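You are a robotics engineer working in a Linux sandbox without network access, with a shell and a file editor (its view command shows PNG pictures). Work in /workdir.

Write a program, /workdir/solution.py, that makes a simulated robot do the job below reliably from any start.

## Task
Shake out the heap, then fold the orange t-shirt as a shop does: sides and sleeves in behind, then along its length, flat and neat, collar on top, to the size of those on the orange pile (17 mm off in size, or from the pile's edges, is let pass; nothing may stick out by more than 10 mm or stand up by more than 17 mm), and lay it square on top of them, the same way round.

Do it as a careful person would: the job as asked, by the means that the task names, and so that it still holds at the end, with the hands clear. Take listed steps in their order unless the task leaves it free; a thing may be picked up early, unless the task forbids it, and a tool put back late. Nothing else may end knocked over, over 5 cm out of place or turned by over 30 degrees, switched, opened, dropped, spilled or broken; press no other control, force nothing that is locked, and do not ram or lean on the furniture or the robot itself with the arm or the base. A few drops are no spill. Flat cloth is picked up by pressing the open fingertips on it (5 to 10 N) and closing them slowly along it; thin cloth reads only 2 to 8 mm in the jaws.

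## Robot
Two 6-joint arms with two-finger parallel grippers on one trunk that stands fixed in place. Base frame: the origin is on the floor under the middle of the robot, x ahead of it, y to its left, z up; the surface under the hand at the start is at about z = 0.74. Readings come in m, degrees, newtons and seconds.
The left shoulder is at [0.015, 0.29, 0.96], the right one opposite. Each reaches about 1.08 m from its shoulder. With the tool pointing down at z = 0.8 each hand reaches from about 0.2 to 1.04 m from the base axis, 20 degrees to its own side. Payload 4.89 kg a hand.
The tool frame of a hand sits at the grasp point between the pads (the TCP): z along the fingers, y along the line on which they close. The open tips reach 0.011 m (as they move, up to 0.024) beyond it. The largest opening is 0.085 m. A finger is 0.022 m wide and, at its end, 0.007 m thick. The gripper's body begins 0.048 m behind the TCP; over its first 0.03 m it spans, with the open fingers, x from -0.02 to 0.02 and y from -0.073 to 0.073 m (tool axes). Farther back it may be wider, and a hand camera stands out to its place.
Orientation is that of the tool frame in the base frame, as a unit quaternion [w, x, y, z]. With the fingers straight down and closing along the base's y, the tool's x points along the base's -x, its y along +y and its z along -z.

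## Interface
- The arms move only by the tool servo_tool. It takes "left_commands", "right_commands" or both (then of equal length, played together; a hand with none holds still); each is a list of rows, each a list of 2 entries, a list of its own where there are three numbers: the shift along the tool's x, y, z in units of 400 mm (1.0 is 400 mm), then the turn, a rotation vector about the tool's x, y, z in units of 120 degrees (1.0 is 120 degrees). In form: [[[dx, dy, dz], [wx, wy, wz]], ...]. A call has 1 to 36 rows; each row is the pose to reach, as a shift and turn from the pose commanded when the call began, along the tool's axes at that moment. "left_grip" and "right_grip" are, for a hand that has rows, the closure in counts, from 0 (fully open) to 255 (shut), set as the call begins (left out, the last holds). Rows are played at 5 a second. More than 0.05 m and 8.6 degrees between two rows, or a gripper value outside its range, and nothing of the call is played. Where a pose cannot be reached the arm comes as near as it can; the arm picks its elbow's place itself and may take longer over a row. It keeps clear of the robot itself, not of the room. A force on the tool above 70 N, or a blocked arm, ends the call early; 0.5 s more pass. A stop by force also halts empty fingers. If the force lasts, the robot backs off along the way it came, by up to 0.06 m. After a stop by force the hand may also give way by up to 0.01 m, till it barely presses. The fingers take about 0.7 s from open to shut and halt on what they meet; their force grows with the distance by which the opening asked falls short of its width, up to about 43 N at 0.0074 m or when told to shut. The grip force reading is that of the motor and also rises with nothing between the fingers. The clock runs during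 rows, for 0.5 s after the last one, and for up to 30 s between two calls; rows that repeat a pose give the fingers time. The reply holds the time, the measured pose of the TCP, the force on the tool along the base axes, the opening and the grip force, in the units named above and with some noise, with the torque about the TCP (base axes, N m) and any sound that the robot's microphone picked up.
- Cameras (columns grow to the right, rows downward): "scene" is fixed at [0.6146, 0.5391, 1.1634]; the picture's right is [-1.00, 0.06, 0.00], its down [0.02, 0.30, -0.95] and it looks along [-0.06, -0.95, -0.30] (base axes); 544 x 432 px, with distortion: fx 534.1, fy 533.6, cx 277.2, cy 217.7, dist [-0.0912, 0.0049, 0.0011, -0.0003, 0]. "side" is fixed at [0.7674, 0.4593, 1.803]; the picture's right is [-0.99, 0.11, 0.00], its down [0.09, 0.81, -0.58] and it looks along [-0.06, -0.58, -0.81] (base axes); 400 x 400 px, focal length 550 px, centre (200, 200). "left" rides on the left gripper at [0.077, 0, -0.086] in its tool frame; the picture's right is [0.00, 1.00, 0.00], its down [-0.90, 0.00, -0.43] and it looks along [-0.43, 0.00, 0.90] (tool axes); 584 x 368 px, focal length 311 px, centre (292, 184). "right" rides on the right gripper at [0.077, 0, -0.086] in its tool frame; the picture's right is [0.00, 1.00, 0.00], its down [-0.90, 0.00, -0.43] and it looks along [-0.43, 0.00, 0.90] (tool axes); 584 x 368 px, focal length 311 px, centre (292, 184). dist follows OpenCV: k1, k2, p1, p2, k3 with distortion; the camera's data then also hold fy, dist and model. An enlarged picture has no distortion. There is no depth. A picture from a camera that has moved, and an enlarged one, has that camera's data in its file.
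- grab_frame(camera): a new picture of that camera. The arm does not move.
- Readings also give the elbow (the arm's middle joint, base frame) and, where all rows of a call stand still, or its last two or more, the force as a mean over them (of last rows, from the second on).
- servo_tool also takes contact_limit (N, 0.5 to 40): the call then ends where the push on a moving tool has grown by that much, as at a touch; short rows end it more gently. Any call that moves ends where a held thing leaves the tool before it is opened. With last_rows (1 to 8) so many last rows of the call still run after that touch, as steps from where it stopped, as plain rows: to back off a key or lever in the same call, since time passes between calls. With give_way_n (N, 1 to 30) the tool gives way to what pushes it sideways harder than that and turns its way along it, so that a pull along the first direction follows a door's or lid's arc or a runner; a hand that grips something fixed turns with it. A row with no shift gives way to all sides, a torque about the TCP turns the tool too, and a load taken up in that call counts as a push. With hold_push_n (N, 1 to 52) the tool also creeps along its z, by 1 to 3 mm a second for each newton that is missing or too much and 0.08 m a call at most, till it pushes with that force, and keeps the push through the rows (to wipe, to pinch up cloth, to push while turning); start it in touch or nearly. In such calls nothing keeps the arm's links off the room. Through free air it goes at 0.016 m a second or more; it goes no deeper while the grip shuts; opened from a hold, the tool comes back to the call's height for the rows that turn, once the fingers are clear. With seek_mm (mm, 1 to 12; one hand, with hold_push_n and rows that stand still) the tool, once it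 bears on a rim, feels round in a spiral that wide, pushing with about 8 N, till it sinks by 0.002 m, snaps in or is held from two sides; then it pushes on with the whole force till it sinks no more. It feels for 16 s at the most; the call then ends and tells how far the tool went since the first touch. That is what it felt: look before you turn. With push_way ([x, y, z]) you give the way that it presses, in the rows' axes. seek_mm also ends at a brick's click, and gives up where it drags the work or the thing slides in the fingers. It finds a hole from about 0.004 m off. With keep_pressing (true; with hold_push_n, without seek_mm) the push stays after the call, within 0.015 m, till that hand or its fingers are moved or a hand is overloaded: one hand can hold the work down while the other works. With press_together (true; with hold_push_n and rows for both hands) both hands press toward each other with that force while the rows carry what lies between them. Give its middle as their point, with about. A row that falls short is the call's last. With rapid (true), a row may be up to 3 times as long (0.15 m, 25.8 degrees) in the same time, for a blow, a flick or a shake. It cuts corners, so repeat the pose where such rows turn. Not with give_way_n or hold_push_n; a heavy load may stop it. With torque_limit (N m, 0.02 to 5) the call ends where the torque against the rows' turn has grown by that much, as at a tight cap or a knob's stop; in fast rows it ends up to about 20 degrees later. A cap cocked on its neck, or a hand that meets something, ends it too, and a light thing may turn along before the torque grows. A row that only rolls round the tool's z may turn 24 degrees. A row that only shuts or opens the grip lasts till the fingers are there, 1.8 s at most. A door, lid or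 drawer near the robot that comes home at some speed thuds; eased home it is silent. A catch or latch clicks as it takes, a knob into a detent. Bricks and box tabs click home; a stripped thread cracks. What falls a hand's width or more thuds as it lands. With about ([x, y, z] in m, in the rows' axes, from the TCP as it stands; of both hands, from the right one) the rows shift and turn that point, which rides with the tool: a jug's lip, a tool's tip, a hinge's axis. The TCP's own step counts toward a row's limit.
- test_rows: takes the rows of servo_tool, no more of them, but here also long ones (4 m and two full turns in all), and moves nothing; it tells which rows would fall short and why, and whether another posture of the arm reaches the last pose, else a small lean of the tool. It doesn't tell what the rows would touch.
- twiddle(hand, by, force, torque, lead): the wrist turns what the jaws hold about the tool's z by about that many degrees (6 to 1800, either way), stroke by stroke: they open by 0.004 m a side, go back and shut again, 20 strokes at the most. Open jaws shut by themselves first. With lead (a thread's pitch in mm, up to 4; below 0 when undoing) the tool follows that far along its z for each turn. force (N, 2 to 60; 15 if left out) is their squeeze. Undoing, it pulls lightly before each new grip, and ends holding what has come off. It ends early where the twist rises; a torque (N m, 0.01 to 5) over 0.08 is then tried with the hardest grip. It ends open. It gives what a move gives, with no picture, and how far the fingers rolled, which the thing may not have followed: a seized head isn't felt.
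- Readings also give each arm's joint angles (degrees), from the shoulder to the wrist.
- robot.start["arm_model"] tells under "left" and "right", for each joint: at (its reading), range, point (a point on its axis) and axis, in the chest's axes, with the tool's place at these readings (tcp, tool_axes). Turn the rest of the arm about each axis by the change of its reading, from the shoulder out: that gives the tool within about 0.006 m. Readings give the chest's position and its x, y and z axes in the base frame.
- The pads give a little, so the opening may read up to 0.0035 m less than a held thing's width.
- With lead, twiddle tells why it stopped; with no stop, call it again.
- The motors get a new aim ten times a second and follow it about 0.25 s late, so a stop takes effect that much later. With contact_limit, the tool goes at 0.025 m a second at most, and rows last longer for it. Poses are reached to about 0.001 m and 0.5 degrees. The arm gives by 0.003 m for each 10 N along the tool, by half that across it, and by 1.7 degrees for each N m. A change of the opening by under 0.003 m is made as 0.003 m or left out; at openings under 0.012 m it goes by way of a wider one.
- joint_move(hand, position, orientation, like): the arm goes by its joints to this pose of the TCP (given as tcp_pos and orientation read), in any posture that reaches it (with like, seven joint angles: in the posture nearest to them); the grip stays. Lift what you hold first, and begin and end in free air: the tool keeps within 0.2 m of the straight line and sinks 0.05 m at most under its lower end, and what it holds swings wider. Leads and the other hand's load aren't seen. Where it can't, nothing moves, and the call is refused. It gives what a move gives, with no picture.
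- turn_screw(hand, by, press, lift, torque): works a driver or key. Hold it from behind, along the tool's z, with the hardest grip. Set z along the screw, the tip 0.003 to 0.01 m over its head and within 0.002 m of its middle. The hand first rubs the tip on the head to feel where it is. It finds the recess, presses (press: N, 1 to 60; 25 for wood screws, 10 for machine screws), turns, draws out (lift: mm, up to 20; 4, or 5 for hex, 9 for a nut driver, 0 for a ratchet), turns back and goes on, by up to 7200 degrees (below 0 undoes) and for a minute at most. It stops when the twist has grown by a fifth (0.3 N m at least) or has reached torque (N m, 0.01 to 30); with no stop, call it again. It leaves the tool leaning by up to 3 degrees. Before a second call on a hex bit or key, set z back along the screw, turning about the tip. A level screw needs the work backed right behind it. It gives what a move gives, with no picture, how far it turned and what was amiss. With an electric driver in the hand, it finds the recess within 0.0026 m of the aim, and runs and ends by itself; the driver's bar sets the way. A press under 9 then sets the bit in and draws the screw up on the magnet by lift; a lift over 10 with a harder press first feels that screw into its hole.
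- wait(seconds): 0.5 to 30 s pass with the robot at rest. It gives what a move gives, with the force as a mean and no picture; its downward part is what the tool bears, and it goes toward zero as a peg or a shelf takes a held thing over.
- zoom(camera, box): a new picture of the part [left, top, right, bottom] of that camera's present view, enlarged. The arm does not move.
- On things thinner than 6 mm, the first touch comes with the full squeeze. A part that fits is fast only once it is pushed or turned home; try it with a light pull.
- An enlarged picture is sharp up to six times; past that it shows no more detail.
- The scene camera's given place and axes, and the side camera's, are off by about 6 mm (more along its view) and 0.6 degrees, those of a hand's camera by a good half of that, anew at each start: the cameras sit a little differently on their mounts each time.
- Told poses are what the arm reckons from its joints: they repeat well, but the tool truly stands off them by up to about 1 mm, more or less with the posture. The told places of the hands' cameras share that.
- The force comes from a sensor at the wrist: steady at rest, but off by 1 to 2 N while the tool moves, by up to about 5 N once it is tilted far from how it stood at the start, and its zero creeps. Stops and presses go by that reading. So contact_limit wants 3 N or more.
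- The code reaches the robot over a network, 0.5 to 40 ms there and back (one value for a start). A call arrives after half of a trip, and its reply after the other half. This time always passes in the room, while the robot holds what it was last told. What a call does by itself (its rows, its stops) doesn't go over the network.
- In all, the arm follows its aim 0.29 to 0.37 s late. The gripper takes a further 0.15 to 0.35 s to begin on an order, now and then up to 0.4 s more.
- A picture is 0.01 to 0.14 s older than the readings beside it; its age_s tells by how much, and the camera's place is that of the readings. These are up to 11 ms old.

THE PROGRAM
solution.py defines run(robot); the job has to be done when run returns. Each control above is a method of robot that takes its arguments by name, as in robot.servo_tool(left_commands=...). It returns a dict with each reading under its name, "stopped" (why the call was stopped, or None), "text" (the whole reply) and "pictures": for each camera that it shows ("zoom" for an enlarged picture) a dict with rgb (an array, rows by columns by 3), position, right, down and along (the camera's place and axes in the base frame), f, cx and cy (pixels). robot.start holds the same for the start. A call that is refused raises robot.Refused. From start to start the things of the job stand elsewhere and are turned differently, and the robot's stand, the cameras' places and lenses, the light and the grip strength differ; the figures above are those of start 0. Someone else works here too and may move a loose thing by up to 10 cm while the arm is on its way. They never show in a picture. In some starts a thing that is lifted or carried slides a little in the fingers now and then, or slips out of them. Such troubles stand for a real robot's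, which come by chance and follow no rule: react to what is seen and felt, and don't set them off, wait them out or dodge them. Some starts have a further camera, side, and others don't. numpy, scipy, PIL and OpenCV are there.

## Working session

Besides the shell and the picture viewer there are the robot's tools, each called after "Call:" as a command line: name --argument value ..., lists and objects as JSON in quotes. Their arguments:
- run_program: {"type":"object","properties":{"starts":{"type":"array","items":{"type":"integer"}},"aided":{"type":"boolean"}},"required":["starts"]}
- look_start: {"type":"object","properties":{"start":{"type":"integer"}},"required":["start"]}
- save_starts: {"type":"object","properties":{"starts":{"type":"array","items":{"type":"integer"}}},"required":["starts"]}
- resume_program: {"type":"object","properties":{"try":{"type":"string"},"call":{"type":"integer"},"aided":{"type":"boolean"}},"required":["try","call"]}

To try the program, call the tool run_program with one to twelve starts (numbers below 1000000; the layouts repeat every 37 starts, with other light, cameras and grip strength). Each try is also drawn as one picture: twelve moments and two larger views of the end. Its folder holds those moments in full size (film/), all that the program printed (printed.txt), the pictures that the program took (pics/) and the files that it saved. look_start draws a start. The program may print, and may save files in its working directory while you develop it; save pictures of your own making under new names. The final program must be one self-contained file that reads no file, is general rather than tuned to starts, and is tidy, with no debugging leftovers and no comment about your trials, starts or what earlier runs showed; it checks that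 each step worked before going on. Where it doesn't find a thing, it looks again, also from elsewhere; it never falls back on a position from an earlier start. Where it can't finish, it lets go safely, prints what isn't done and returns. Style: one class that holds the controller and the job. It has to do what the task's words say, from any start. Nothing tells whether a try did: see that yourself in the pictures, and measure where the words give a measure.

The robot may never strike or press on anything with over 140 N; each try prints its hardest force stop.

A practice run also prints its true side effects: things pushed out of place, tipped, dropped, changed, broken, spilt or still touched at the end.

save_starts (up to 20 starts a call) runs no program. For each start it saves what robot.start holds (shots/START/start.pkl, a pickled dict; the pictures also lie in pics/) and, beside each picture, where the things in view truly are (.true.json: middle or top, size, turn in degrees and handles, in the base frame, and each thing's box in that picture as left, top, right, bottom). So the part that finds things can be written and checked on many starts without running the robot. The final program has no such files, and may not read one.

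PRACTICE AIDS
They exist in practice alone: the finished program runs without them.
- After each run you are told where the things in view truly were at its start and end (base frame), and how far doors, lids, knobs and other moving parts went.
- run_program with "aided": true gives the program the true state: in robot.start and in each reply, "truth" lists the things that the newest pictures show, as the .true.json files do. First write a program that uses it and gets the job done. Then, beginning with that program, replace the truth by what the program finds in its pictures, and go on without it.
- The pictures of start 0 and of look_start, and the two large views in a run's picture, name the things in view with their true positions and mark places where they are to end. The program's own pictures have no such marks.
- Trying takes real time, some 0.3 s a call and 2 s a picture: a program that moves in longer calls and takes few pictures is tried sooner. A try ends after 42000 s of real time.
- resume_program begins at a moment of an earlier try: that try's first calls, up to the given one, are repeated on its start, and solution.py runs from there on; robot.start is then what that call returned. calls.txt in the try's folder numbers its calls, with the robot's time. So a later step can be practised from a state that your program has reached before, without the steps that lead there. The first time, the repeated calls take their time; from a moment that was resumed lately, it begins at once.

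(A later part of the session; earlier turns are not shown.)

```bash
cd /workdir && ls -la . src dev && cat build.sh && sed -n 1,430p src/main.py
```

```text
.:
total 88
drwxr-xr-x  8 agent agent  4096 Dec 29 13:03 .
drwxr-xr-x 22 root  root   4096 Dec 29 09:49 ..
-rwxr-xr-x  1 agent agent   136 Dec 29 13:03 build.sh
drwxr-xr-x  2 agent agent  4096 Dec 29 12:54 dev
drwxr-xr-x  2 agent agent  4096 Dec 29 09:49 pics
drwxr-xr-x 41 agent agent  4096 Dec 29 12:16 runs
drwxr-xr-x 39 agent agent  4096 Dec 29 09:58 shots
-rw-r--r--  1 agent agent 50031 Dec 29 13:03 solution.py
drwxr-xr-x  2 agent agent  4096 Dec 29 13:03 src
drwxr-xr-x  3 agent agent  4096 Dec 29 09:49 start0

dev:
total 84
drwxr-xr-x 2 agent agent 4096 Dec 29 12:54 .
drwxr-xr-x 8 agent agent 4096 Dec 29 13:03 ..
-rw-r--r-- 1 agent agent 4272 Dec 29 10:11 base.py
-rw-r--r-- 1 agent agent 4209 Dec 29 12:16 c2.py
-rw-r--r-- 1 agent agent 1693 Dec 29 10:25 common.py
-rw-r--r-- 1 agent agent 1004 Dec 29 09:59 e1.py
-rw-r--r-- 1 agent agent  862 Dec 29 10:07 e2.py
-rw-r--r-- 1 agent agent 3385 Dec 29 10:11 e3.py
-rw-r--r-- 1 agent agent 3689 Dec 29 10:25 e4.py
-rw-r--r-- 1 agent agent 3027 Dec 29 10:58 e5.py
-rw-r--r-- 1 agent agent 4981 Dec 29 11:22 e6.py
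-rw-r--r-- 1 agent agent 2263 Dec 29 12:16 e7.py
-rw-r--r-- 1 agent agent 1950 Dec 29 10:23 kin.py
-rw-r--r-- 1 agent agent 1431 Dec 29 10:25 kinpart.py
-rw-r--r-- 1 agent agent 2227 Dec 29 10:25 mock.py
-rw-r--r-- 1 agent agent 3843 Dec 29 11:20 per.py
-rw-r--r-- 1 agent agent 1876 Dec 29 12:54 st.py
-rw-r--r-- 1 agent agent 2431 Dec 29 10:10 vis.py

src:
total 64
drwxr-xr-x 2 agent agent  4096 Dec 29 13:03 .
drwxr-xr-x 8 agent agent  4096 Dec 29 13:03 ..
-rw-r--r-- 1 agent agent  3599 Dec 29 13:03 devtail.py
-rw-r--r-- 1 agent agent 46130 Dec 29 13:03 main.py
-rw-r--r-- 1 agent agent   302 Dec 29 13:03 x1.py
#!/bin/sh
cd /workdir; if [ -n "$1" ]; then cat src/main.py src/devtail.py src/$1.py > solution.py; else cp src/main.py solution.py; fi
"""Shake out an orange t-shirt, fold it as a shop does and lay it on the orange pile.

A hand's pose is [x, y, height, yaw, lean x, lean y]: the place of the shut fingertips with their
height over the table, the turn about the vertical (at 0 the jaws close along y) and the way in
which the hand's body leans, in degrees. A track is a list of such poses. An outline is a
counter-clockwise ring of points in the base frame's x and y, 2 mm apart.
"""
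import itertools

import cv2
import numpy as np
from scipy.ndimage import gaussian_filter, gaussian_filter1d, maximum_filter1d, median_filter
from scipy.spatial import cKDTree
from scipy.spatial.transform import Rotation

HANDS = ('left', 'right')
TABLE = 0.74
FINGERTIP = 0.023                               # shut fingertips beyond the TCP
CAMERA = np.array([0.077, 0.0, -0.086])         # hand camera in the tool frame
FULL_OPENING = 0.085
SHOULDER = {'left': np.array([0.06, 0.42, 0.96]), 'right': np.array([0.06, -0.42, 0.96])}
UPPER_ARM, FOREARM = 0.425, 0.392
SPACING = 0.002                                 # between the points of an outline
SHIRT_WIDTH, SHIRT_LENGTH = 0.32, 0.44          # body of the shirt, lying flat
WORK_X = 0.59                                   # how far ahead the shirt is folded
OFF_SIZE, STICK_OUT, STAND_UP = 0.017, 0.010, 0.017


class ShirtFolder:
    """The controller of both arms and the job that they do."""

    def __init__(self, robot):
        self.robot = robot
        self.state = robot.start
        self.yaw = dict.fromkeys(HANDS, 0.0)
        self.camera_turn = dict.fromkeys(HANDS)
        self.wall = -0.55
        self.pile = None
        self.work = None
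        self.shirt_place = None
        self.shaken = False

    # ------------------------------------------------------------------ plane geometry

    @staticmethod
    def unit(vector):
        return vector / np.linalg.norm(vector)

    @staticmethod
    def across(vector):
        """The vector turned a quarter turn to the left."""
        return np.array([-vector[1], vector[0]])

    @staticmethod
    def heading(degrees):
        return np.array([np.cos(np.radians(degrees)), np.sin(np.radians(degrees))])

    @staticmethod
    def angle(vector, start=(1.0, 0.0)):
        """Degrees from start to vector, counter-clockwise."""
        return np.degrees(np.arctan2(start[0] * vector[1] - start[1] * vector[0], np.dot(start, vector)))

    @staticmethod
    def line_through(points):
        """A point and the direction of the line that fits the points, outliers aside."""
        fit = cv2.fitLine((points * 1000).astype(np.float32), cv2.DIST_HUBER, 2, 0.01, 0.01).ravel()
        return fit[2:].astype(float) / 1000, fit[:2].astype(float)

    @staticmethod
    def crossing(first, second):
        along = np.linalg.solve(np.stack([first[1], -second[1]], 1), second[0] - first[0])
        return first[0] + along[0] * first[1]

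    @staticmethod
    def middle(outline):
        moments = cv2.moments(outline.astype(np.float32))
        return np.array([moments['m10'], moments['m01']]) / moments['m00']

    def rim(self, outline, through, way):
        """The outline's farthest point along way on the line through the given point."""
        aside = np.abs((outline - through) @ self.across(way))
        near = outline[aside <= aside.min() + 1.5 * SPACING]
        return through + way * ((near - through) @ way).max()

    # ------------------------------------------------------------------ model of the arms

    def pose(self, place, height, closing=None, lean=(0.0, 0.0)):
        """A pose whose jaws close along the given direction."""
        yaw = 0.0 if closing is None else self.angle(closing, (0.0, 1.0))
        return np.array([*place, height, yaw, *lean])

    @staticmethod
    def frame(pose):
        """The TCP's place and the tool's axes at a pose."""
        turn = (Rotation.from_rotvec([-pose[5], pose[4], 0.0], degrees=True)
                * Rotation.from_euler('z', pose[3], degrees=True))
        axes = turn.as_matrix() * [-1.0, 1.0, -1.0]
        return np.array([pose[0], pose[1], TABLE + 0.002 + pose[2]]) - FINGERTIP * axes[:, 2], axes

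    def measured_frame(self, hand):
        axes = Rotation.from_quat(np.roll(self.state[hand + '_orientation'], -1)).as_matrix()
        return np.array(self.state[hand + '_tcp_pos'], float), axes

    def measured_pose(self, hand):
        tcp, axes = self.measured_frame(hand)
        tip, body = tcp + FINGERTIP * axes[:, 2], -axes[:, 2]
        lean = body[:2] / np.sinc(np.arccos(min(1.0, body[2])) / np.pi)
        upright = Rotation.from_rotvec([lean[1], -lean[0], 0.0]).apply(axes[:, 1])
        yaw = self.yaw[hand] + self.angle(upright[:2], self.heading(self.yaw[hand] + 90))
        return np.array([tip[0], tip[1], tip[2] - TABLE - 0.002, yaw, *np.degrees(lean)])

    def arm(self, hand, pose):
        """The room that is left at a pose, in m, and balls that cover the arm."""
        tcp, axes = self.frame(pose)
        side, shoulder, fingers = (1 if hand == 'right' else -1), SHOULDER[hand], axes[:, 2]
        wrist = tcp - 0.242 * fingers
        way = (wrist - shoulder)[:2]
        pan = self.angle(way) - side * np.degrees(np.arcsin(min(1.0, 0.134 / np.linalg.norm(way))))
        ahead = np.append(self.heading(pan), 0.0)
        inward = side * np.array([-ahead[1], ahead[0], 0.0])
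        link = self.unit(side * np.cross(fingers, inward))
        joint = wrist - 0.1 * link - 0.127 * inward
        out, up = (joint - shoulder) @ ahead, joint[2] - shoulder[2]
        span = np.hypot(out, up)
        bend = (UPPER_ARM ** 2 + span ** 2 - FOREARM ** 2) / (2 * UPPER_ARM * span)
        lift = np.arctan2(up, out) + np.arccos(np.clip(bend, -1, 1))
        elbow = shoulder + UPPER_ARM * (np.cos(lift) * ahead + [0.0, 0.0, np.sin(lift)])
        camera, knuckles = tcp + axes @ CAMERA, tcp - 0.06 * fingers
        starts, ends, radii = map(np.array, zip(
            (shoulder + 0.138 * inward, elbow + 0.138 * inward, 0.055),
            (elbow + 0.15 * inward, elbow, 0.06),
            (elbow, joint, 0.042),
            (joint - 0.02 * inward, joint + 0.127 * inward, 0.045),
            (joint + 0.127 * inward - 0.02 * link, wrist, 0.045),
            (wrist - 0.02 * fingers, tcp - 0.11 * fingers, 0.045),
            (camera, camera - 0.01 * fingers, 0.028),
            (knuckles - 0.04 * axes[:, 1], knuckles + 0.04 * axes[:, 1], 0.025),
            (knuckles, tcp + 0.01 * fingers, 0.02)))
        balls = (starts[:, None] + np.linspace(0, 1, 10)[:, None] * (ends - starts)[:, None]).reshape(-1, 3)
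        radii = np.repeat(radii, 10)
        roll = np.degrees(np.arctan2(np.cross(axes[:, 0], link) @ fingers, -link @ axes[:, 0]))
        roll += 360 * np.round((pan - pose[3] - roll) / 360)
        room = {'reach': UPPER_ARM + FOREARM - span, 'roll': (175 - abs(roll)) / 500,
                'wall': (balls[:, 1] - radii).min() - self.wall,
                'table': (balls[:-10, 2] - radii[:-10]).min() - TABLE}
        return room, balls, radii

    def room(self, poses):
        """The least room that both arms have at their poses, to each other and to their limits."""
        (left, left_balls, left_radii), (right, right_balls, right_radii) = (
            self.arm(hand, poses[hand]) for hand in HANDS)
        gaps = np.linalg.norm(left_balls[:, None] - right_balls, axis=2) - left_radii[:, None] - right_radii
        limits = min(*left.values(), *right.values())
        return min(gaps.min(), limits + 0.03 if limits > 0 else limits)

    def leaned(self, hand, pose, only=None):
        """The pose, leaned as far as it takes to be in reach and off the wall (along only, if given)."""
        pose = np.array(pose, float)
        for _ in range(45):
            room = self.arm(hand, pose)[0]
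            if room['reach'] < 0.012:
                way = self.unit(SHOULDER[hand][:2] - pose[:2])
            elif room['wall'] < 0.03:
                way = np.array([0.0, 1.0])
            else:
                break
            lean = pose[4:] + 2 * (way if only is None else only * np.sign(way @ only))
            if np.linalg.norm(lean) > (62 if only is None else 32):
                break
            pose[4:] = lean
        return pose

    def plan(self, first, second, spread=4):
        """Share two tracks, each begun with a pinch, between the hands. Gives them and their room."""
        best = (-np.inf, None, None)
        for tracks in ((first, second), (second, first)):
            choices = []
            for hand, track in zip(HANDS, tracks):
                pinch = self.leaned(hand, track[0], self.heading(track[0][3]))
                track = np.array([pinch] + [self.leaned(hand, pose) for pose in track[1:]])
                turned = [track + [0, 0, 0, turn, 0, 0] for turn in (-360, -180, 0, 180, 360)]
                choices.append([track for track in turned if np.abs(track[:, 3]).max() < 200])
            for pair in itertools.product(*choices):
                shares = np.linspace(0, 1, spread if len(first) < 8 else 2)[:-1]
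                dense = [[a + (b - a) * share for a, b in zip(track, track[1:]) for share in shares]
                         + [track[-1]] for track in pair]
                room = min(self.room(dict(zip(HANDS, poses))) for poses in zip(*dense))
                effort = sum(np.abs(track[:, 3]).max() + 4 * np.linalg.norm(track[0, 4:]) for track in pair)
                score = min(room, 0.04) - 3e-5 * effort
                if score > best[0]:
                    best = (score, [dict(zip(HANDS, poses)) for poses in zip(*pair)], room)
        return best[1], best[2]

    # ------------------------------------------------------------------ moving

    def steps(self, waypoints, speed=0.046):
        """Poses of the moving hands, one for each row, from where they are through the waypoints."""
        here = {hand: self.measured_pose(hand) for hand in HANDS if any(hand in way for way in waypoints)}
        rows = []
        for waypoint in waypoints:
            change = {hand: waypoint.get(hand, pose) - pose for hand, pose in here.items()}
            count = int(max(1, *(np.ceil(max(np.linalg.norm(by[:3]) / speed,
                                             (abs(by[3]) + np.linalg.norm(by[4:])) / 8))
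                                 for by in change.values())))
            rows += [{hand: here[hand] + change[hand] * (row + 1) / count for hand in here}
                     for row in range(count)]
            here = rows[-1]
        return rows

    def play(self, rows, opening=None, **options):
        """Play rows of poses. False if the robot stopped on the way."""
        for first in range(0, len(rows), 36):
            part, order = rows[first:first + 36], dict(options)
            for hand in part[0]:
                tcp, axes = self.measured_frame(hand)
                order[hand + '_commands'] = [
                    [(axes.T @ (place - tcp) / 0.4).tolist(),
                     (Rotation.from_matrix(axes.T @ turn).as_rotvec(degrees=True) / 120).tolist()]
                    for place, turn in (self.frame(row[hand]) for row in part)]
                if opening is not None:
                    order[hand + '_grip'] = round(255 * (1 - opening / FULL_OPENING))
                self.yaw[hand] = (self.measured_pose(hand)[3] + part[-1][hand][3]) / 2
            self.state = self.robot.servo_tool(**order)
            for hand in part[0]:
                self.yaw[hand] = self.measured_pose(hand)[3]
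            if self.state['stopped']:
                return False
        return True

    def move(self, *waypoints, speed=0.046, rest=0, **options):
        rows = self.steps(waypoints, speed)
        return self.play(rows + rows[-1:] * rest, **options)

    def here(self, hands=HANDS, up=0.0):
        return {hand: self.measured_pose(hand) + [0, 0, up, 0, 0, 0] for hand in hands}

    def aside(self, hand):
        """A pose at which the hand is out of the other's way."""
        return self.leaned(hand, self.pose((0.47, 0.38 if hand == 'left' else -0.33), 0.3))

    def travel(self, goal, opening=None):
        """Bring empty hands to the goal by the simplest way that keeps the arms apart."""
        for _ in range(3):
            here = self.here()
            goal = {**here, **goal}
            aside = {hand: self.aside(hand) for hand in HANDS}
            routes = [[goal]] + [[{hand: goal[hand]}, goal] for hand in HANDS]
            for leave in [{hand: aside[hand]} for hand in HANDS] + [aside]:
                routes += [[leave, goal]] + [[leave, {hand: goal[hand]}, goal] for hand in HANDS]
            routes += [[{hand: aside[hand]}, aside, {last: goal[last]}, goal] for hand in HANDS for last in HANDS]
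            enough = min(0.035, self.room(here) - 0.003, self.room(goal) - 0.003)
            best = (-np.inf, None)
            for route in routes:
                rows = [{hand: self.leaned(hand, pose) for hand, pose in row.items()}
                        for row in self.steps(route, 0.04)]
                best = max(best, (min(map(self.room, rows)), rows[:-1]), key=lambda option: option[0])
                if best[0] >= enough:
                    break
            if self.move(*best[1], goal, speed=0.047, rest=1, opening=opening):
                return
            self.move(self.here(up=0.04))
        raise RuntimeError('the arms cannot get to where they are needed')

    def holding(self, hands=HANDS):
        return [hand for hand in hands if 0.0007 < self.state[hand + '_opening'] < 0.02]

    def pinch(self, poses, opening, shirt, hover=0.11):
        """Press the open fingertips on the cloth and shut them. False unless every hand holds."""
        def raised(by):
            return {hand: pose + [0, 0, by, 0, 0, 0] for hand, pose in poses.items()}

        self.travel({hand: self.leaned(hand, pose) for hand, pose in raised(hover).items()}, opening)
        if not all(self.still_there(hand, pose[:2], shirt) for hand, pose in poses.items()):
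            return False
        if (self.move(raised(0.05), raised(0.014)) and self.move(poses, rest=2, hold_push_n=7)):
            self.play([self.here(poses)] * 3, opening=0.0, hold_push_n=7)
            if len(self.holding(poses)) == len(poses):
                return True
        self.let_go(poses)
        return False

    def carry(self, *waypoints, **options):
        """Move the held cloth. False if a hand lost it or the robot stopped."""
        hands = waypoints[-1].keys()
        return self.move(*waypoints, **options) and len(self.holding(hands)) == len(hands)

    def let_go(self, hands=HANDS, opening=0.04):
        """Open the fingers, draw them out of the cloth along themselves and rise."""
        here = self.here(hands)
        out = {hand: pose - [*(0.035 * self.frame(pose)[1][:, 2]), 0, 0, 0] for hand, pose in here.items()}
        above = {hand: self.leaned(hand, pose + [0, 0, 0.08, 0, 0, 0]) for hand, pose in out.items()}
        self.play([here] * 4 + self.steps([out], 0.013), opening=opening)
        self.move(above)

    # ------------------------------------------------------------------ seeing

    def picture(self, hand, box=None):
        """A picture of a hand's camera, with the camera's axes corrected."""
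        if box is None:
            picture = self.robot.grab_frame(camera=hand)['pictures'][hand]
        else:
            picture = self.robot.zoom(camera=hand, box=box)['pictures']['zoom']
        axes = np.array([picture['right'], picture['down'], picture['along']], float)
        if self.camera_turn[hand] is not None:
            tool = self.measured_frame(hand)[1]
            axes = Rotation.from_rotvec(tool @ self.camera_turn[hand]).apply(axes)
        return {'rgb': picture['rgb'], 'place': np.array(picture['position'], float), 'axes': axes,
                'f': picture['f'], 'centre': np.array([picture['cx'], picture['cy']])}

    @staticmethod
    def pixels(picture, points, height):
        points = np.concatenate([points, np.full(points.shape[:-1] + (1,), TABLE + height)], -1)
        rays = (points - picture['place']) @ picture['axes'].T
        return picture['centre'] + picture['f'] * rays[..., :2] / rays[..., 2:]

    @staticmethod
    def places(picture, pixels, height):
        rays = np.c_[(pixels - picture['centre']) / picture['f'], np.ones(len(pixels))] @ picture['axes']
        return picture['place'][:2] + rays[:, :2] * (TABLE + height - picture['place'][2]) / rays[:, 2:]

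    @staticmethod
    def grid(centre, half, step):
        ticks = np.arange(-half, half + step / 2, step)
        return np.stack(np.meshgrid(centre[0] + ticks, centre[1] + ticks, indexing='ij'), -1)

    def sample(self, picture, layer, points, height):
        """The values of a layer of the picture at a grid of points; nan outside the picture."""
        pixels = (self.pixels(picture, points, height) - 0.5).astype(np.float32)
        return cv2.remap(layer.astype(np.float32), pixels, None, cv2.INTER_LINEAR, borderValue=np.nan)

    @staticmethod
    def orange(picture):
        """How orange each pixel is, against the grey of the room: over 0 on the cloth."""
        rgb = cv2.GaussianBlur(picture['rgb'].astype(np.float32), (0, 0), 0.7)
        pale = ((rgb[..., 0] - rgb[..., 2]) < 0.16 * rgb.sum(2)) & (rgb.sum(2) > 120)
        grey = np.median(rgb[pale], axis=0) if pale.sum() > 500 else np.ones(3)
        red, green, blue = np.moveaxis(rgb * grey.mean() / grey, 2, 0)
        total = red + green + blue + 20
        return np.minimum((red - blue) / total - 0.24, (red - 1.25 * green) / total)

    @staticmethod
    def brightness(picture):
        return np.log(picture['rgb'].sum(2, dtype=np.float32) + 10)

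    def things(self, picture, height):
        """The orange things in a picture, each with its outline and the points of its white print."""
        orange = cv2.resize(self.orange(picture), None, fx=2, fy=2) > 0
        bright = cv2.resize(self.brightness(picture), None, fx=2, fy=2)
        found = []
        for ring in cv2.findContours(orange.astype(np.uint8), cv2.RETR_EXTERNAL, cv2.CHAIN_APPROX_NONE)[0]:
            outline = self.places(picture, (ring[:, 0] + 0.5) / 2, height)
            area = cv2.contourArea(outline.astype(np.float32), True)
            if abs(area) < 0.006:
                continue
            filled = cv2.drawContours(np.zeros(orange.shape, np.uint8), [ring], 0, 1, -1) > 0
            white = filled & ~orange & (bright > np.median(bright[filled & orange]) + 0.1)
            outline = self.evenly(outline if area > 0 else outline[::-1])
            found.append({'outline': outline, 'area': abs(area), 'middle': self.middle(outline),
                          'print': self.places(picture, (np.argwhere(white)[::4, ::-1] + 0.5) / 2, height),
                          'print area': abs(area) * white.sum() / filled.sum(), 'height': height})
        return found

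    @staticmethod
    def evenly(ring):
        ring = np.vstack([ring, ring[:1]])
        way = np.r_[0, np.cumsum(np.linalg.norm(np.diff(ring, axis=0), axis=1))]
        for _ in range(2):
            ticks = np.arange(0, way[-1], SPACING / 4)
            ring = np.stack([np.interp(ticks, way, column) for column in ring.T], 1)
            ring = gaussian_filter1d(ring, 2, axis=0, mode='wrap')
            way = np.r_[0, np.cumsum(np.linalg.norm(np.diff(ring, axis=0), axis=1))]
        return ring[::4]

    def seen_whole(self, picture, thing):
        """Whether a thing keeps clear of the picture's borders and of the open fingers."""
        column, row = np.abs(self.pixels(picture, thing['outline'], thing['height']) - [292, 0]).T
        return not np.any((column > 289) | (row < 3) | (row > 365) | ((row > 222) & (column > 103)))

    def viewpoint(self, hand, place, height, yaw=0.0, lean=12.0):
        """The pose that puts the hand's camera over a place, looking nearly straight down."""
        pose = np.array([0.0, 0.0, 0.0, yaw, *(lean * self.heading(yaw))])
        for _ in range(2):
            tcp, axes = self.frame(pose)
            pose[:3] += np.array([*place, TABLE + height]) - tcp - axes @ CAMERA
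            pose = self.leaned(hand, pose)
        return pose

    def view(self, hand, place, height, **posture):
        other = HANDS[hand == 'left']
        self.travel({hand: self.viewpoint(hand, place, height, **posture), other: self.aside(other)},
                    FULL_OPENING)
        return self.picture(hand)

    def close_up(self, hand, picture, points, height):
        """An enlarged picture of the part of the present view that holds the points."""
        pixels = self.pixels(picture, points, height)
        size = picture['rgb'].shape[1::-1]
        box = np.r_[np.clip(pixels.min(0) - 10, 0, np.subtract(size, 40)), np.clip(pixels.max(0) + 10, 40, size)]
        return self.picture(hand, [int(value) for value in box])

    def look(self, hand, place, height, level, wanted):
        """A sharp view of the wanted thing nearest to a place, from over it. None if there is none."""
        for last in (False, False, True):
            picture = self.view(hand, place - [0.17 * (height - level), 0], height)
            found = [thing for thing in self.things(picture, level) if wanted(thing)]
            if not found:
                return None
            thing = min(found, key=lambda thing: np.linalg.norm(thing['middle'] - place))
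            centre = (thing['outline'].min(0) + thing['outline'].max(0)) / 2
            if last or (self.seen_whole(picture, thing) and np.linalg.norm(centre - place) < 0.06):
                picture = self.close_up(hand, picture, thing['outline'], level)
                return min(self.things(picture, level) or [thing],
                           key=lambda sharp: np.linalg.norm(sharp['middle'] - thing['middle']))
            if not self.seen_whole(picture, thing):
                height = min(height + 0.05, 0.63)
            place = centre

    def calibrate(self, hand, place, height, level):
        """Find the camera's error from how the scene shifts when the camera is turned on the spot."""
        points, step, views = self.grid(place, 0.09, 0.001), 0.001, []
        for yaw in (100.0, 0.0):
            picture = self.view(hand, place, height, yaw=yaw, lean=16.0)
            picture = self.close_up(hand, picture, points.reshape(-1, 2), level)
            patch = self.sample(picture, self.brightness(picture), points, level)
            patch = np.nan_to_num(patch, nan=np.nanmean(patch))
            views.append((gaussian_filter(patch, 1.2) - gaussian_filter(patch, 6), self.measured_frame(hand)[1]))
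        match = cv2.matchTemplate(views[0][0], views[1][0][25:-25, 25:-25], cv2.TM_CCOEFF_NORMED)
        shift = (np.array(np.unravel_index(match.argmax(), match.shape)) - 25) * step
        self.camera_turn[hand] = np.zeros(3)
        if match.max() > 0.4 and np.abs(shift).max() < 0.023:
```

```bash
cd /workdir && sed -n 430,840p src/main.py
```

```text
        if match.max() > 0.4 and np.abs(shift).max() < 0.023:
            effect = (height - level) * np.array([[0, -1, 0], [1, 0, 0]]) @ (views[0][1] - views[1][1])
            level_axes = views[1][1][:2].T
            self.camera_turn[hand] = level_axes @ np.linalg.solve(effect @ level_axes, -shift)

    def heights(self, hand, place, level, half):
        """Points round a place, the height of the surface at each and how orange it is there."""
        points, pictures = self.grid(place, half, 0.0015), []
        for offset in ((-0.09, 0.0), (-0.05, 0.09), (0.0, 0.0)):
            picture = self.view(hand, place + offset, level + 0.36, lean=16.0)
            pictures.append(self.close_up(hand, picture, points.reshape(-1, 2), level))
        levels = np.arange(max(-0.004, level - 0.05), level + 0.05, 0.001)
        layers, scores = [self.brightness(picture) for picture in pictures], []
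        for height in levels:
            details = []
            for picture, layer in zip(pictures, layers):
                patch = np.nan_to_num(self.sample(picture, layer, points, height), nan=layer.mean())
                detail = gaussian_filter(patch, 0.5) - gaussian_filter(patch, 2)
                details.append(detail / np.sqrt(gaussian_filter(detail ** 2, 2) + 1e-5))
            scores.append(gaussian_filter(sum(a * b for a, b in itertools.combinations(details, 2)), 2.5))
        surface = median_filter(levels[np.argmax(scores, 0)], 7)
        return points, surface, self.sample(pictures[-1], self.orange(pictures[-1]), points, level)

    def still_there(self, hand, place, thing):
        """Whether the cloth round a place under the hand lies as it did when it was looked at."""
        picture, points = self.picture(hand), self.grid(place, 0.024, 0.004)
        seen = self.sample(picture, self.orange(picture), points, thing['height']) > 0
        ring = thing['outline'].astype(np.float32)
        depth = np.array([cv2.pointPolygonTest(ring, tuple(point), True) for point in points.reshape(-1, 2)])
        seen = seen.ravel()
        return np.mean(((depth > 0.008) & ~seen) | ((depth < -0.012) & seen)) < 0.2

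    def find_wall(self, picture, limit):
        """The y of the side wall: the faint straight line at its foot, to the right of the limit."""
        xs, ys = np.arange(0.36, 0.68, 0.004), np.arange(limit - 0.36, limit + 0.04, 0.002)
        points = np.stack(np.meshgrid(xs, ys, indexing='ij'), -1)
        patch = self.sample(picture, self.brightness(picture), points, 0.0)
        patch[self.sample(picture, self.orange(picture), points, 0.0) > -0.1] = np.nan
        groove = gaussian_filter1d(patch, 6, axis=1, truncate=2) - gaussian_filter1d(patch, 1.5, axis=1)
        depth = np.percentile(np.nan_to_num(groove), 35, axis=0) * (ys < limit)
        return ys[depth.argmax()] + 0.008 if depth.max() > 0.006 else limit - 0.01

    # ------------------------------------------------------------------ reading outlines

    def box(self, thing, toward):
        """The thing's rectangle, squared to its long sides, with its way nearest to toward."""
        outline = thing['outline']
        centre, _, turn = cv2.minAreaRect(outline.astype(np.float32))
        way = max((self.heading(turn + 90 * quarter) for quarter in range(4)), key=lambda way: way @ toward)
        along, aside = (outline - centre) @ way, (outline - centre) @ self.across(way)
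        inner = np.abs(along) < along.max() - 0.035
        sides = [self.line_through(outline[inner & (aside * side > 0)]) for side in (1, -1)]
        way = self.unit(sum(direction * np.sign(direction @ way) for _, direction in sides))
        axes = np.array([way, self.across(way)])
        low, high = (outline @ axes.T).min(0), (outline @ axes.T).max(0)
        return {**thing, 'centre': (low + high) / 2 @ axes, 'way': way, 'length': high[0] - low[0],
                'width': high[1] - low[1], 'body width': (sides[0][0] - sides[1][0]) @ axes[1]}

    @staticmethod
    def looks_folded(thing):
        size = sorted(cv2.minAreaRect(thing['outline'].astype(np.float32))[1])
        return 0.14 < size[0] and size[1] < 0.3 and thing['area'] > 0.83 * size[0] * size[1]

    def is_shirt(self, thing):
        """Whether a thing is, or holds, the loose shirt and is not just the pile."""
        return not (self.looks_folded(thing) and thing['area'] < 1.35 * self.pile['area']
                    and np.linalg.norm(thing['middle'] - self.pile['middle']) < 0.15)

    def corners(self, outline):
        """The outline's corners, each with the direction into the cloth and its sharpness in degrees."""
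        back, ahead = np.roll(outline, 8, 0) - outline, np.roll(outline, -8, 0) - outline
        turn = np.array([self.angle(leaving, -coming) for coming, leaving in zip(back, ahead)])
        peaks = np.flatnonzero((turn == maximum_filter1d(turn, 17, mode='wrap')) & (turn > 30))
        return [(outline[i], self.unit(self.unit(back[i]) + self.unit(ahead[i])), turn[i]) for i in peaks]

    def find_hem(self, outline):
        """The hem with the sides that rise square from it, and the way up the shirt; or None."""
        count, side = len(outline), 85
        first, span = np.meshgrid(np.arange(count), np.arange(135, 200, 2), indexing='ij')
        start, end = outline[first], outline[(first + span) % count]
        width = np.linalg.norm(end - start, axis=2) + 1e-9
        rise = (end - start)[..., ::-1] * [-1, 1] / width[..., None] * side * SPACING
        misfit = (np.linalg.norm(outline[(first - side) % count] - start - rise, axis=2)
                  + np.linalg.norm(outline[(first + span + side) % count] - end - rise, axis=2)
                  + np.abs(width - SHIRT_WIDTH) + 0.5 * (span * SPACING - width))
        best = np.unravel_index(misfit.argmin(), misfit.shape)
        if misfit[best] > 0.12:
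            return None
        first, last = first[best], first[best] + span[best]
        hem, *sides = (self.line_through(outline[np.arange(*stretch) % count]) for stretch in (
            (first + 10, last - 10), (first - side, first - 12), (last + 12, last + side)))
        ends = [self.crossing(hem, side) for side in sides]
        up = self.across(self.unit(ends[1] - ends[0]))
        return {'ends': ends, 'middle': (ends[0] + ends[1]) / 2, 'up': up, 'misfit': misfit[best]}

    def neck(self, outline, hem):
        """The place between the collar's two points."""
        aside, rise = (outline - hem['middle']) @ self.across(hem['up']), (outline - hem['middle']) @ hem['up']
        middle = np.mean([np.percentile(aside[np.abs(rise - 0.2) < 0.02], share) for share in (20, 80)])
        return np.mean([outline[np.argmax(rise * ((aside - middle) * side > 0.025))] for side in (1, -1)], 0)

    # ------------------------------------------------------------------ finding the things

    def survey(self):
        """Find the pile, the wall beside it and the loose shirt, and choose a free place to fold."""
        pile = heap = None
        for place in ((0.5, -0.3), (0.52, -0.12), (0.45, -0.42), (0.5, 0.05), (0.4, -0.25)):
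            picture = self.view('right', np.array(place), 0.61, lean=16.0)
            for thing in self.things(picture, 0.02):
                if self.looks_folded(thing) and self.seen_whole(picture, thing) and pile is None:
                    pile = thing
                    self.wall = self.find_wall(picture, thing['outline'][:, 1].min())
                elif pile is None or np.linalg.norm(thing['middle'] - pile['middle']) > 0.1:
                    heap = thing if heap is None or thing['area'] > heap['area'] else heap
            if pile and heap and np.linalg.norm(heap['middle'] - pile['middle']) < 0.1:
                heap = None
            if pile and heap:
                break
        else:
            raise RuntimeError('the pile or the loose shirt is not to be seen')
        self.calibrate('right', pile['middle'], 0.42, 0.02)
        self.pile = {**pile, 'top': float(np.median(self.heights('right', pile['middle'], 0.045, 0.05)[1]))}
        self.measure_pile()
        self.shirt_place = heap['middle']

    def measure_pile(self):
        """Find where the pile's top shirt lies and which way its collar points."""
        top = self.pile['top']
        for height in (top + 0.36, 0.6):
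            pile = self.look('right', self.pile['middle'], height, top - 0.008,
                             lambda thing: self.looks_folded(thing) or not self.seen_near(thing, self.shirt_place))
            if pile and self.looks_folded(pile):
                break
        else:
            raise RuntimeError('the pile is not to be seen')
        _, size, turn = cv2.minAreaRect(pile['outline'].astype(np.float32))
        box = self.box(pile, self.heading(turn + 90 * (size[1] > size[0])))
        collar = box['way'] * np.sign((box['centre'] - box['middle']) @ box['way'])
        self.pile = {**self.box(pile, collar), 'top': top}
        self.work = np.array([WORK_X, np.clip(pile['outline'][:, 1].max() + 0.28, 0.04, 0.25)])

    @staticmethod
    def seen_near(thing, place):
        return place is not None and np.linalg.norm(thing['middle'] - place) < 0.1

    def look_at_shirt(self, height=0.58, level=0.004):
        """Look at the loose shirt where it was left, or else wherever it has got to."""
        for place in (self.shirt_place, self.work, np.array([0.68, -0.2]), self.pile['middle']):
            hand = 'left' if place[1] > -0.02 else 'right'
            shirt = self.look(hand, place, height, level, self.is_shirt)
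            if shirt and self.camera_turn[hand] is None:
                self.calibrate(hand, shirt['middle'], 0.5, level)
                shirt = self.look(hand, place, height, level, self.is_shirt)
            if shirt:
                self.shirt_place = (shirt['outline'].min(0) + shirt['outline'].max(0)) / 2
                return shirt
            height = 0.58
        raise RuntimeError('the loose shirt is not to be seen')

    # ------------------------------------------------------------------ opening the shirt

    def abreast(self, pinches, stations, half=None):
        """Two tracks from the pinches through stations of (middle, height, way that the pair faces)."""
        gap = pinches[0][:2] - pinches[1][:2]
        facing = -self.across(self.unit(gap))
        tracks = [[pinch] for pinch in pinches]
        for track, side in zip(tracks, (1, -1)):
            for middle, height, way, *spread in stations:
                place = middle + side * self.across(way) * (spread[0] if spread else np.linalg.norm(gap) / 2)
                track.append(np.array([*place, height, track[0][3] + self.angle(way, facing), *track[0][4:]]))
        return tracks

    def shake(self):
        """Jerk the hanging shirt down and up twice."""
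        rows = [self.here(up=by) for by in (-0.07, -0.07, 0.0, 0.0, -0.07, -0.07, 0.0, 0.0, 0.0)]
        return self.play(rows, rapid=True) and len(self.holding()) == 2

    def put_down(self):
        """After a mishap, trail whatever is still held over the free place and let go of it."""
        if self.holding():
            ahead, here = np.array([1.0, 0.0]), self.here()
            way = [{hand: self.leaned(hand, [*(self.work + along * ahead + side * self.across(ahead)),
                                             height, here[hand][3], 0, 0])
                    for hand, side in zip(HANDS, (0.15, -0.15))} for along, height in ((0.14, 0.36), (-0.17, 0.015))]
            for waypoint in [self.here(up=0.08)] + way:
                self.move(waypoint) or self.move(waypoint)
            self.shirt_place = self.work
        self.let_go()

    def shake_out(self, shirt, choice):
        """Take the shirt by two far corners, stretch and shake it, and trail it down toward the robot."""
        ahead = np.array([1.0, 0.0])
        pairs = sorted(itertools.combinations(self.corners(shirt['outline']), 2), key=lambda pair: -(
            min(np.linalg.norm(pair[0][0] - pair[1][0]), 0.5) + 2e-4 * sum(min(end[2], 85) for end in pair)))
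        for pair in pairs[choice % len(pairs):][:4]:
            pair = sorted(pair, key=lambda corner: -corner[0][1])
            pinches = [self.end_pinch(hand, corner, inward) for hand, (corner, inward, _) in zip(HANDS, pair)]
            middle, gap = (pinches[0][:2] + pinches[1][:2]) / 2, pinches[0][:2] - pinches[1][:2]
            start, wide = max(np.linalg.norm(gap) / 2, 0.12), max(np.linalg.norm(gap) / 2, 0.215)
            way, room = self.plan(*self.abreast(pinches, [
                (middle + 0.15 * (self.work - middle), 0.15, -self.across(self.unit(gap)), start),
                (self.work + 0.08 * ahead, 0.41, ahead, start), (self.work + 0.08 * ahead, 0.41, ahead, wide),
                (self.work + 0.15 * ahead, 0.36, ahead, wide), (self.work - 0.17 * ahead, 0.015, ahead, wide)]))
            if room > 0.005:
                break
        else:
            return
        if not self.pinch(way[0], 0.045, shirt, hover=0.15):
            return
        if self.carry(*way[1:3]):
            self.move(way[3], contact_limit=5)
            slack = {hand: (pose - way[3][hand]) * [0, 1, 0, 0, 0, 0] for hand, pose in self.here().items()}
            if (len(self.holding()) == 2 and self.shake()
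                    and self.carry(*({hand: poses[hand] + slack[hand] for hand in HANDS} for poses in way[4:]))):
                self.shaken, self.shirt_place = True, self.work - 0.03 * ahead
                return self.let_go()
        self.put_down()

    def end_pinch(self, hand, corner, inward):
        """A pinch of a corner, across it unless the hand has to lean too far for that."""
        options = []
        for turn in (0, 30, -30, 60, -60, 90):
            pose = self.pose(corner + 0.019 * inward, 0.003, self.heading(self.angle(inward) + turn))
            leaned = self.leaned(hand, pose, self.heading(pose[3]))
            room = self.arm(hand, leaned)[0]
            options.append((min(room['reach'], room['wall'] - 0.018) < 0.01,
                            np.linalg.norm(leaned[4:]) + 0.25 * abs(turn), turn, pose))
        return min(options)[-1]

    def hang_by_hem(self, shirt, hem):
        """Lift the shirt by its hem's ends and trail it down on its front, if it can be collar nearest."""
        up, along = hem['up'], self.unit(hem['ends'][1] - hem['ends'][0])
        rise = (shirt['print'] - hem['middle']) @ up
        face_up = len(rise) and shirt['print area'] * np.mean(rise < 0.225) > 2e-4
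        front = up if face_up else -up
        pinches = [self.pose(self.rim(shirt['outline'], end + side * 0.02 * along, -up) + 0.013 * up, 0.003, up)
                   for end, side in zip(hem['ends'], (1, -1))]
        pinches.sort(key=lambda pinch: -pinch[:2] @ self.across(front))
        for turn in (0, 90, -90):
            way = self.heading(turn)
            if abs(self.angle(way, front)) > 125:
                continue
            poses, room = self.plan(*self.abreast(pinches, [
                (hem['middle'] + 0.05 * up, 0.14, front), (self.work - 0.14 * way, 0.47, way),
                (self.work - 0.25 * way, 0.465, way), (self.work + 0.2 * way, 0.01, way)]))
            if room > 0.005:
                break
        else:
            return False
        if self.pinch(poses[0], 0.042, shirt):
            if self.carry(*poses[1:3]) and self.shake() and self.carry(*poses[3:]):
                self.shirt_place = self.work
                self.let_go()
            else:
                self.put_down()
        return True

    def lies_flat(self, shirt, hem):
        """Whether the shirt lies wide open on its front at the free place, its collar toward the robot."""
        neck = self.neck(shirt['outline'], hem)
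        return (hem['misfit'] < 0.06 and shirt['print area'] < 1e-4
                and abs(np.linalg.norm(neck - hem['middle']) - SHIRT_LENGTH) < 0.02
                and abs(self.angle(-hem['up'])) < 15 and abs(self.angle(neck - hem['middle'], hem['up'])) < 7
                and np.linalg.norm((neck + hem['middle']) / 2 - self.work) < 0.07)

    def open_out(self):
        """Shake the shirt out and lay it flat on its front. Gives its view and its hem."""
        shakes = hangs = 0
        for _ in range(12):
            shirt = self.look_at_shirt(0.58 if self.shaken else 0.48)
            hem = self.find_hem(shirt['outline']) if self.shaken else None
            if hem and self.lies_flat(shirt, hem):
                return shirt, hem
            if hem and hangs < 4 and self.hang_by_hem(shirt, hem):
                hangs += 1
            else:
                self.shake_out(shirt, shakes // 2)
                shakes, hangs = shakes + 1, 0
        raise RuntimeError('the shirt does not come to lie flat')

    # ------------------------------------------------------------------ folding

    def fold(self, shirt, tracks, opening):
        """Pinch and turn over a part of the shirt. None if it is not picked up, False if it is lost."""
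        way, room = self.plan(*tracks)
        if room < 0.005:
            return False
        if not self.pinch(way[0], opening, shirt):
            return None
        done = self.carry(*way[1:], rest=1)
        self.let_go(opening=0.03)
        return done

    def fold_side(self, shirt, crease, up, out, bite):
        """Fold a side and its sleeve in over the line that runs up the shirt from crease."""
        outline = shirt['outline']
        rise, reach = (outline - crease) @ up, (outline - crease) @ out
        hem = self.rim(outline, crease + up * (rise[reach > 0.02].min() + 0.027), out)
        sleeve = outline[np.argmax((reach + 0.25 * rise) * (rise > 0.2))]
        tracks = []
        for place, arch, drop in ((hem - bite * out, 0.025, 0.012), (sleeve - bite * out, 0.055, 0.018)):
            way = 2 * ((place - crease) @ out - 0.0075)
            tracks.append([self.pose(place - share * way * out,
                                     np.interp(share, (0, 0.3, 0.65, 1), (0.003, arch, arch, drop)),
                                     out, -20 * min(1.0, share / 0.7) * out) for share in np.linspace(0, 1, 13)])
        return self.fold(shirt, tracks, 0.042)

    def side_edge(self, shirt, crease, up, out):
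        """The line of a folded side, and how far the cloth strays from it."""
        rise, reach = ((shirt['outline'] - crease) @ way for way in (up, out))
        edge = shirt['outline'][(rise > 0.03) & (rise < SHIRT_LENGTH - 0.06) & (reach > -0.07)]
        point, direction = self.line_through(edge)
        direction *= np.sign(direction @ up)
        start = point + direction * ((crease - point) @ direction)
        return start, direction, np.abs((edge - point) @ self.across(direction)).max()

    def fold_sides(self, shirt, hem):
        """Fold both sides in to the pile's width. Gives the strip, or None if it went wrong."""
        width = self.pile['body width'] - 0.004
        up = self.unit(self.neck(shirt['outline'], hem) - hem['middle'])
        out = -self.across(up)
        crease = hem['middle'] + out * width / 2
        for _ in range(2):
            for bite in (0.012, 0.015, 0.018):
                folded = self.fold_side(shirt, crease, up, out, bite)
                shirt = self.look_at_shirt()
                if folded is not None:
                    break
            if not folded:
                return None
            edge, direction, stray = self.side_edge(shirt, crease, up, out)
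            if stray > 0.015 or abs((edge - crease) @ out) > 0.025 or abs(self.angle(direction, up)) > 6:
                return None
            up, out = direction, -self.across(direction) * np.sign(self.across(direction) @ out)
            crease = edge + out * width
        strip = self.box(shirt, up)
        return strip if abs(strip['body width'] - width) < 0.015 else None

    def fold_in_half(self, strip):
        """Turn the collar half over onto the hem half. Gives the bundle, or None if it went wrong."""
        for bite in (0.018, 0.022, 0.026):
            up, tracks = strip['way'], []
            crease = strip['centre'] + up * (strip['length'] / 2 - self.pile['length'] - 0.006)
            for side in (1, -1):
                line = crease + side * self.across(up) * (strip['body width'] / 2 - 0.018)
                radius = (self.rim(strip['outline'], line, up) - line) @ up - bite - 0.011
                tracks.append([self.pose(line + up * (0.011 + radius * np.cos(turn)),
                                         0.003 + 0.004 * turn + 0.75 * radius * np.sin(turn), up, -3 * turn * up)
                               for turn in np.linspace(0, np.pi, 19)])
            folded = self.fold(strip, tracks, 0.046)
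            if folded is not None:
                break
            strip = self.box(self.look_at_shirt(), up)
        if not folded:
            return None
        self.shirt_place = crease - up * self.pile['length'] / 2
        bundle = self.box(self.look_at_shirt(0.42, 0.015), -up)
        return bundle if self.fits(bundle) else None

    def fits(self, bundle):
        return (abs(bundle['length'] - self.pile['length']) < 0.03 and bundle['print area'] > 5e-4
                and abs(bundle['width'] - self.pile['width']) < 0.03)

    # ------------------------------------------------------------------ onto the pile

    def lay_on_pile(self, bundle):
        """Hang the bundle from its fold and trail it down onto the pile, collar end first."""
        way, pile, base = bundle['way'], self.pile, bundle['height'] - 0.015
        lean = self.across(way)
        pinches = [self.pose(self.rim(bundle['outline'], bundle['centre'] + side * lean * 0.072, -way)
                             + 0.008 * way, base + 0.008, way, tilt * lean) for side, tilt in ((1, 24), (-1, 14))]
        middle = (pinches[0][:2] + pinches[1][:2]) / 2
        end = pile['centre'] - pile['way'] * (pile['length'] / 2 - 0.015)
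        stations = [(middle + 0.05 * way, base + 0.1, way), (middle + 0.1 * way, pile['top'] + 0.245, way)]
        stations += [(end + along * pile['way'], pile['top'] + height, pile['way'])
                     for along, height in ((0.225, 0.245), (0.13, 0.13), (0.03, 0.032), (0.0, 0.01))]
        poses, room = self.plan(*self.abreast(pinches, stations))
        if room < 0:
            raise RuntimeError('the pile is out of reach')
        if not self.pinch(poses[0], 0.05, bundle):
            return False
        if not (self.carry(*poses[1:4], speed=0.035, rest=3) and self.carry(*poses[4:], speed=0.025, rest=1)):
            self.put_down()
            return False
        self.let_go()
        return True

    # ------------------------------------------------------------------ the job

    def job(self):
        self.survey()
        for _ in range(1):
            strip = self.fold_sides(*self.open_out())
            bundle = strip and self.fold_in_half(strip)
            if bundle:
                self.measure_pile()
                if self.lay_on_pile(bundle):
                    return
        raise RuntimeError('the shirt is not folded neatly')

    def run(self):
        try:
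            self.job()
        except (RuntimeError, self.robot.Refused) as trouble:
            print(f'Not done: {trouble}.')


def run(robot):
    ShirtFolder(robot).run()
```

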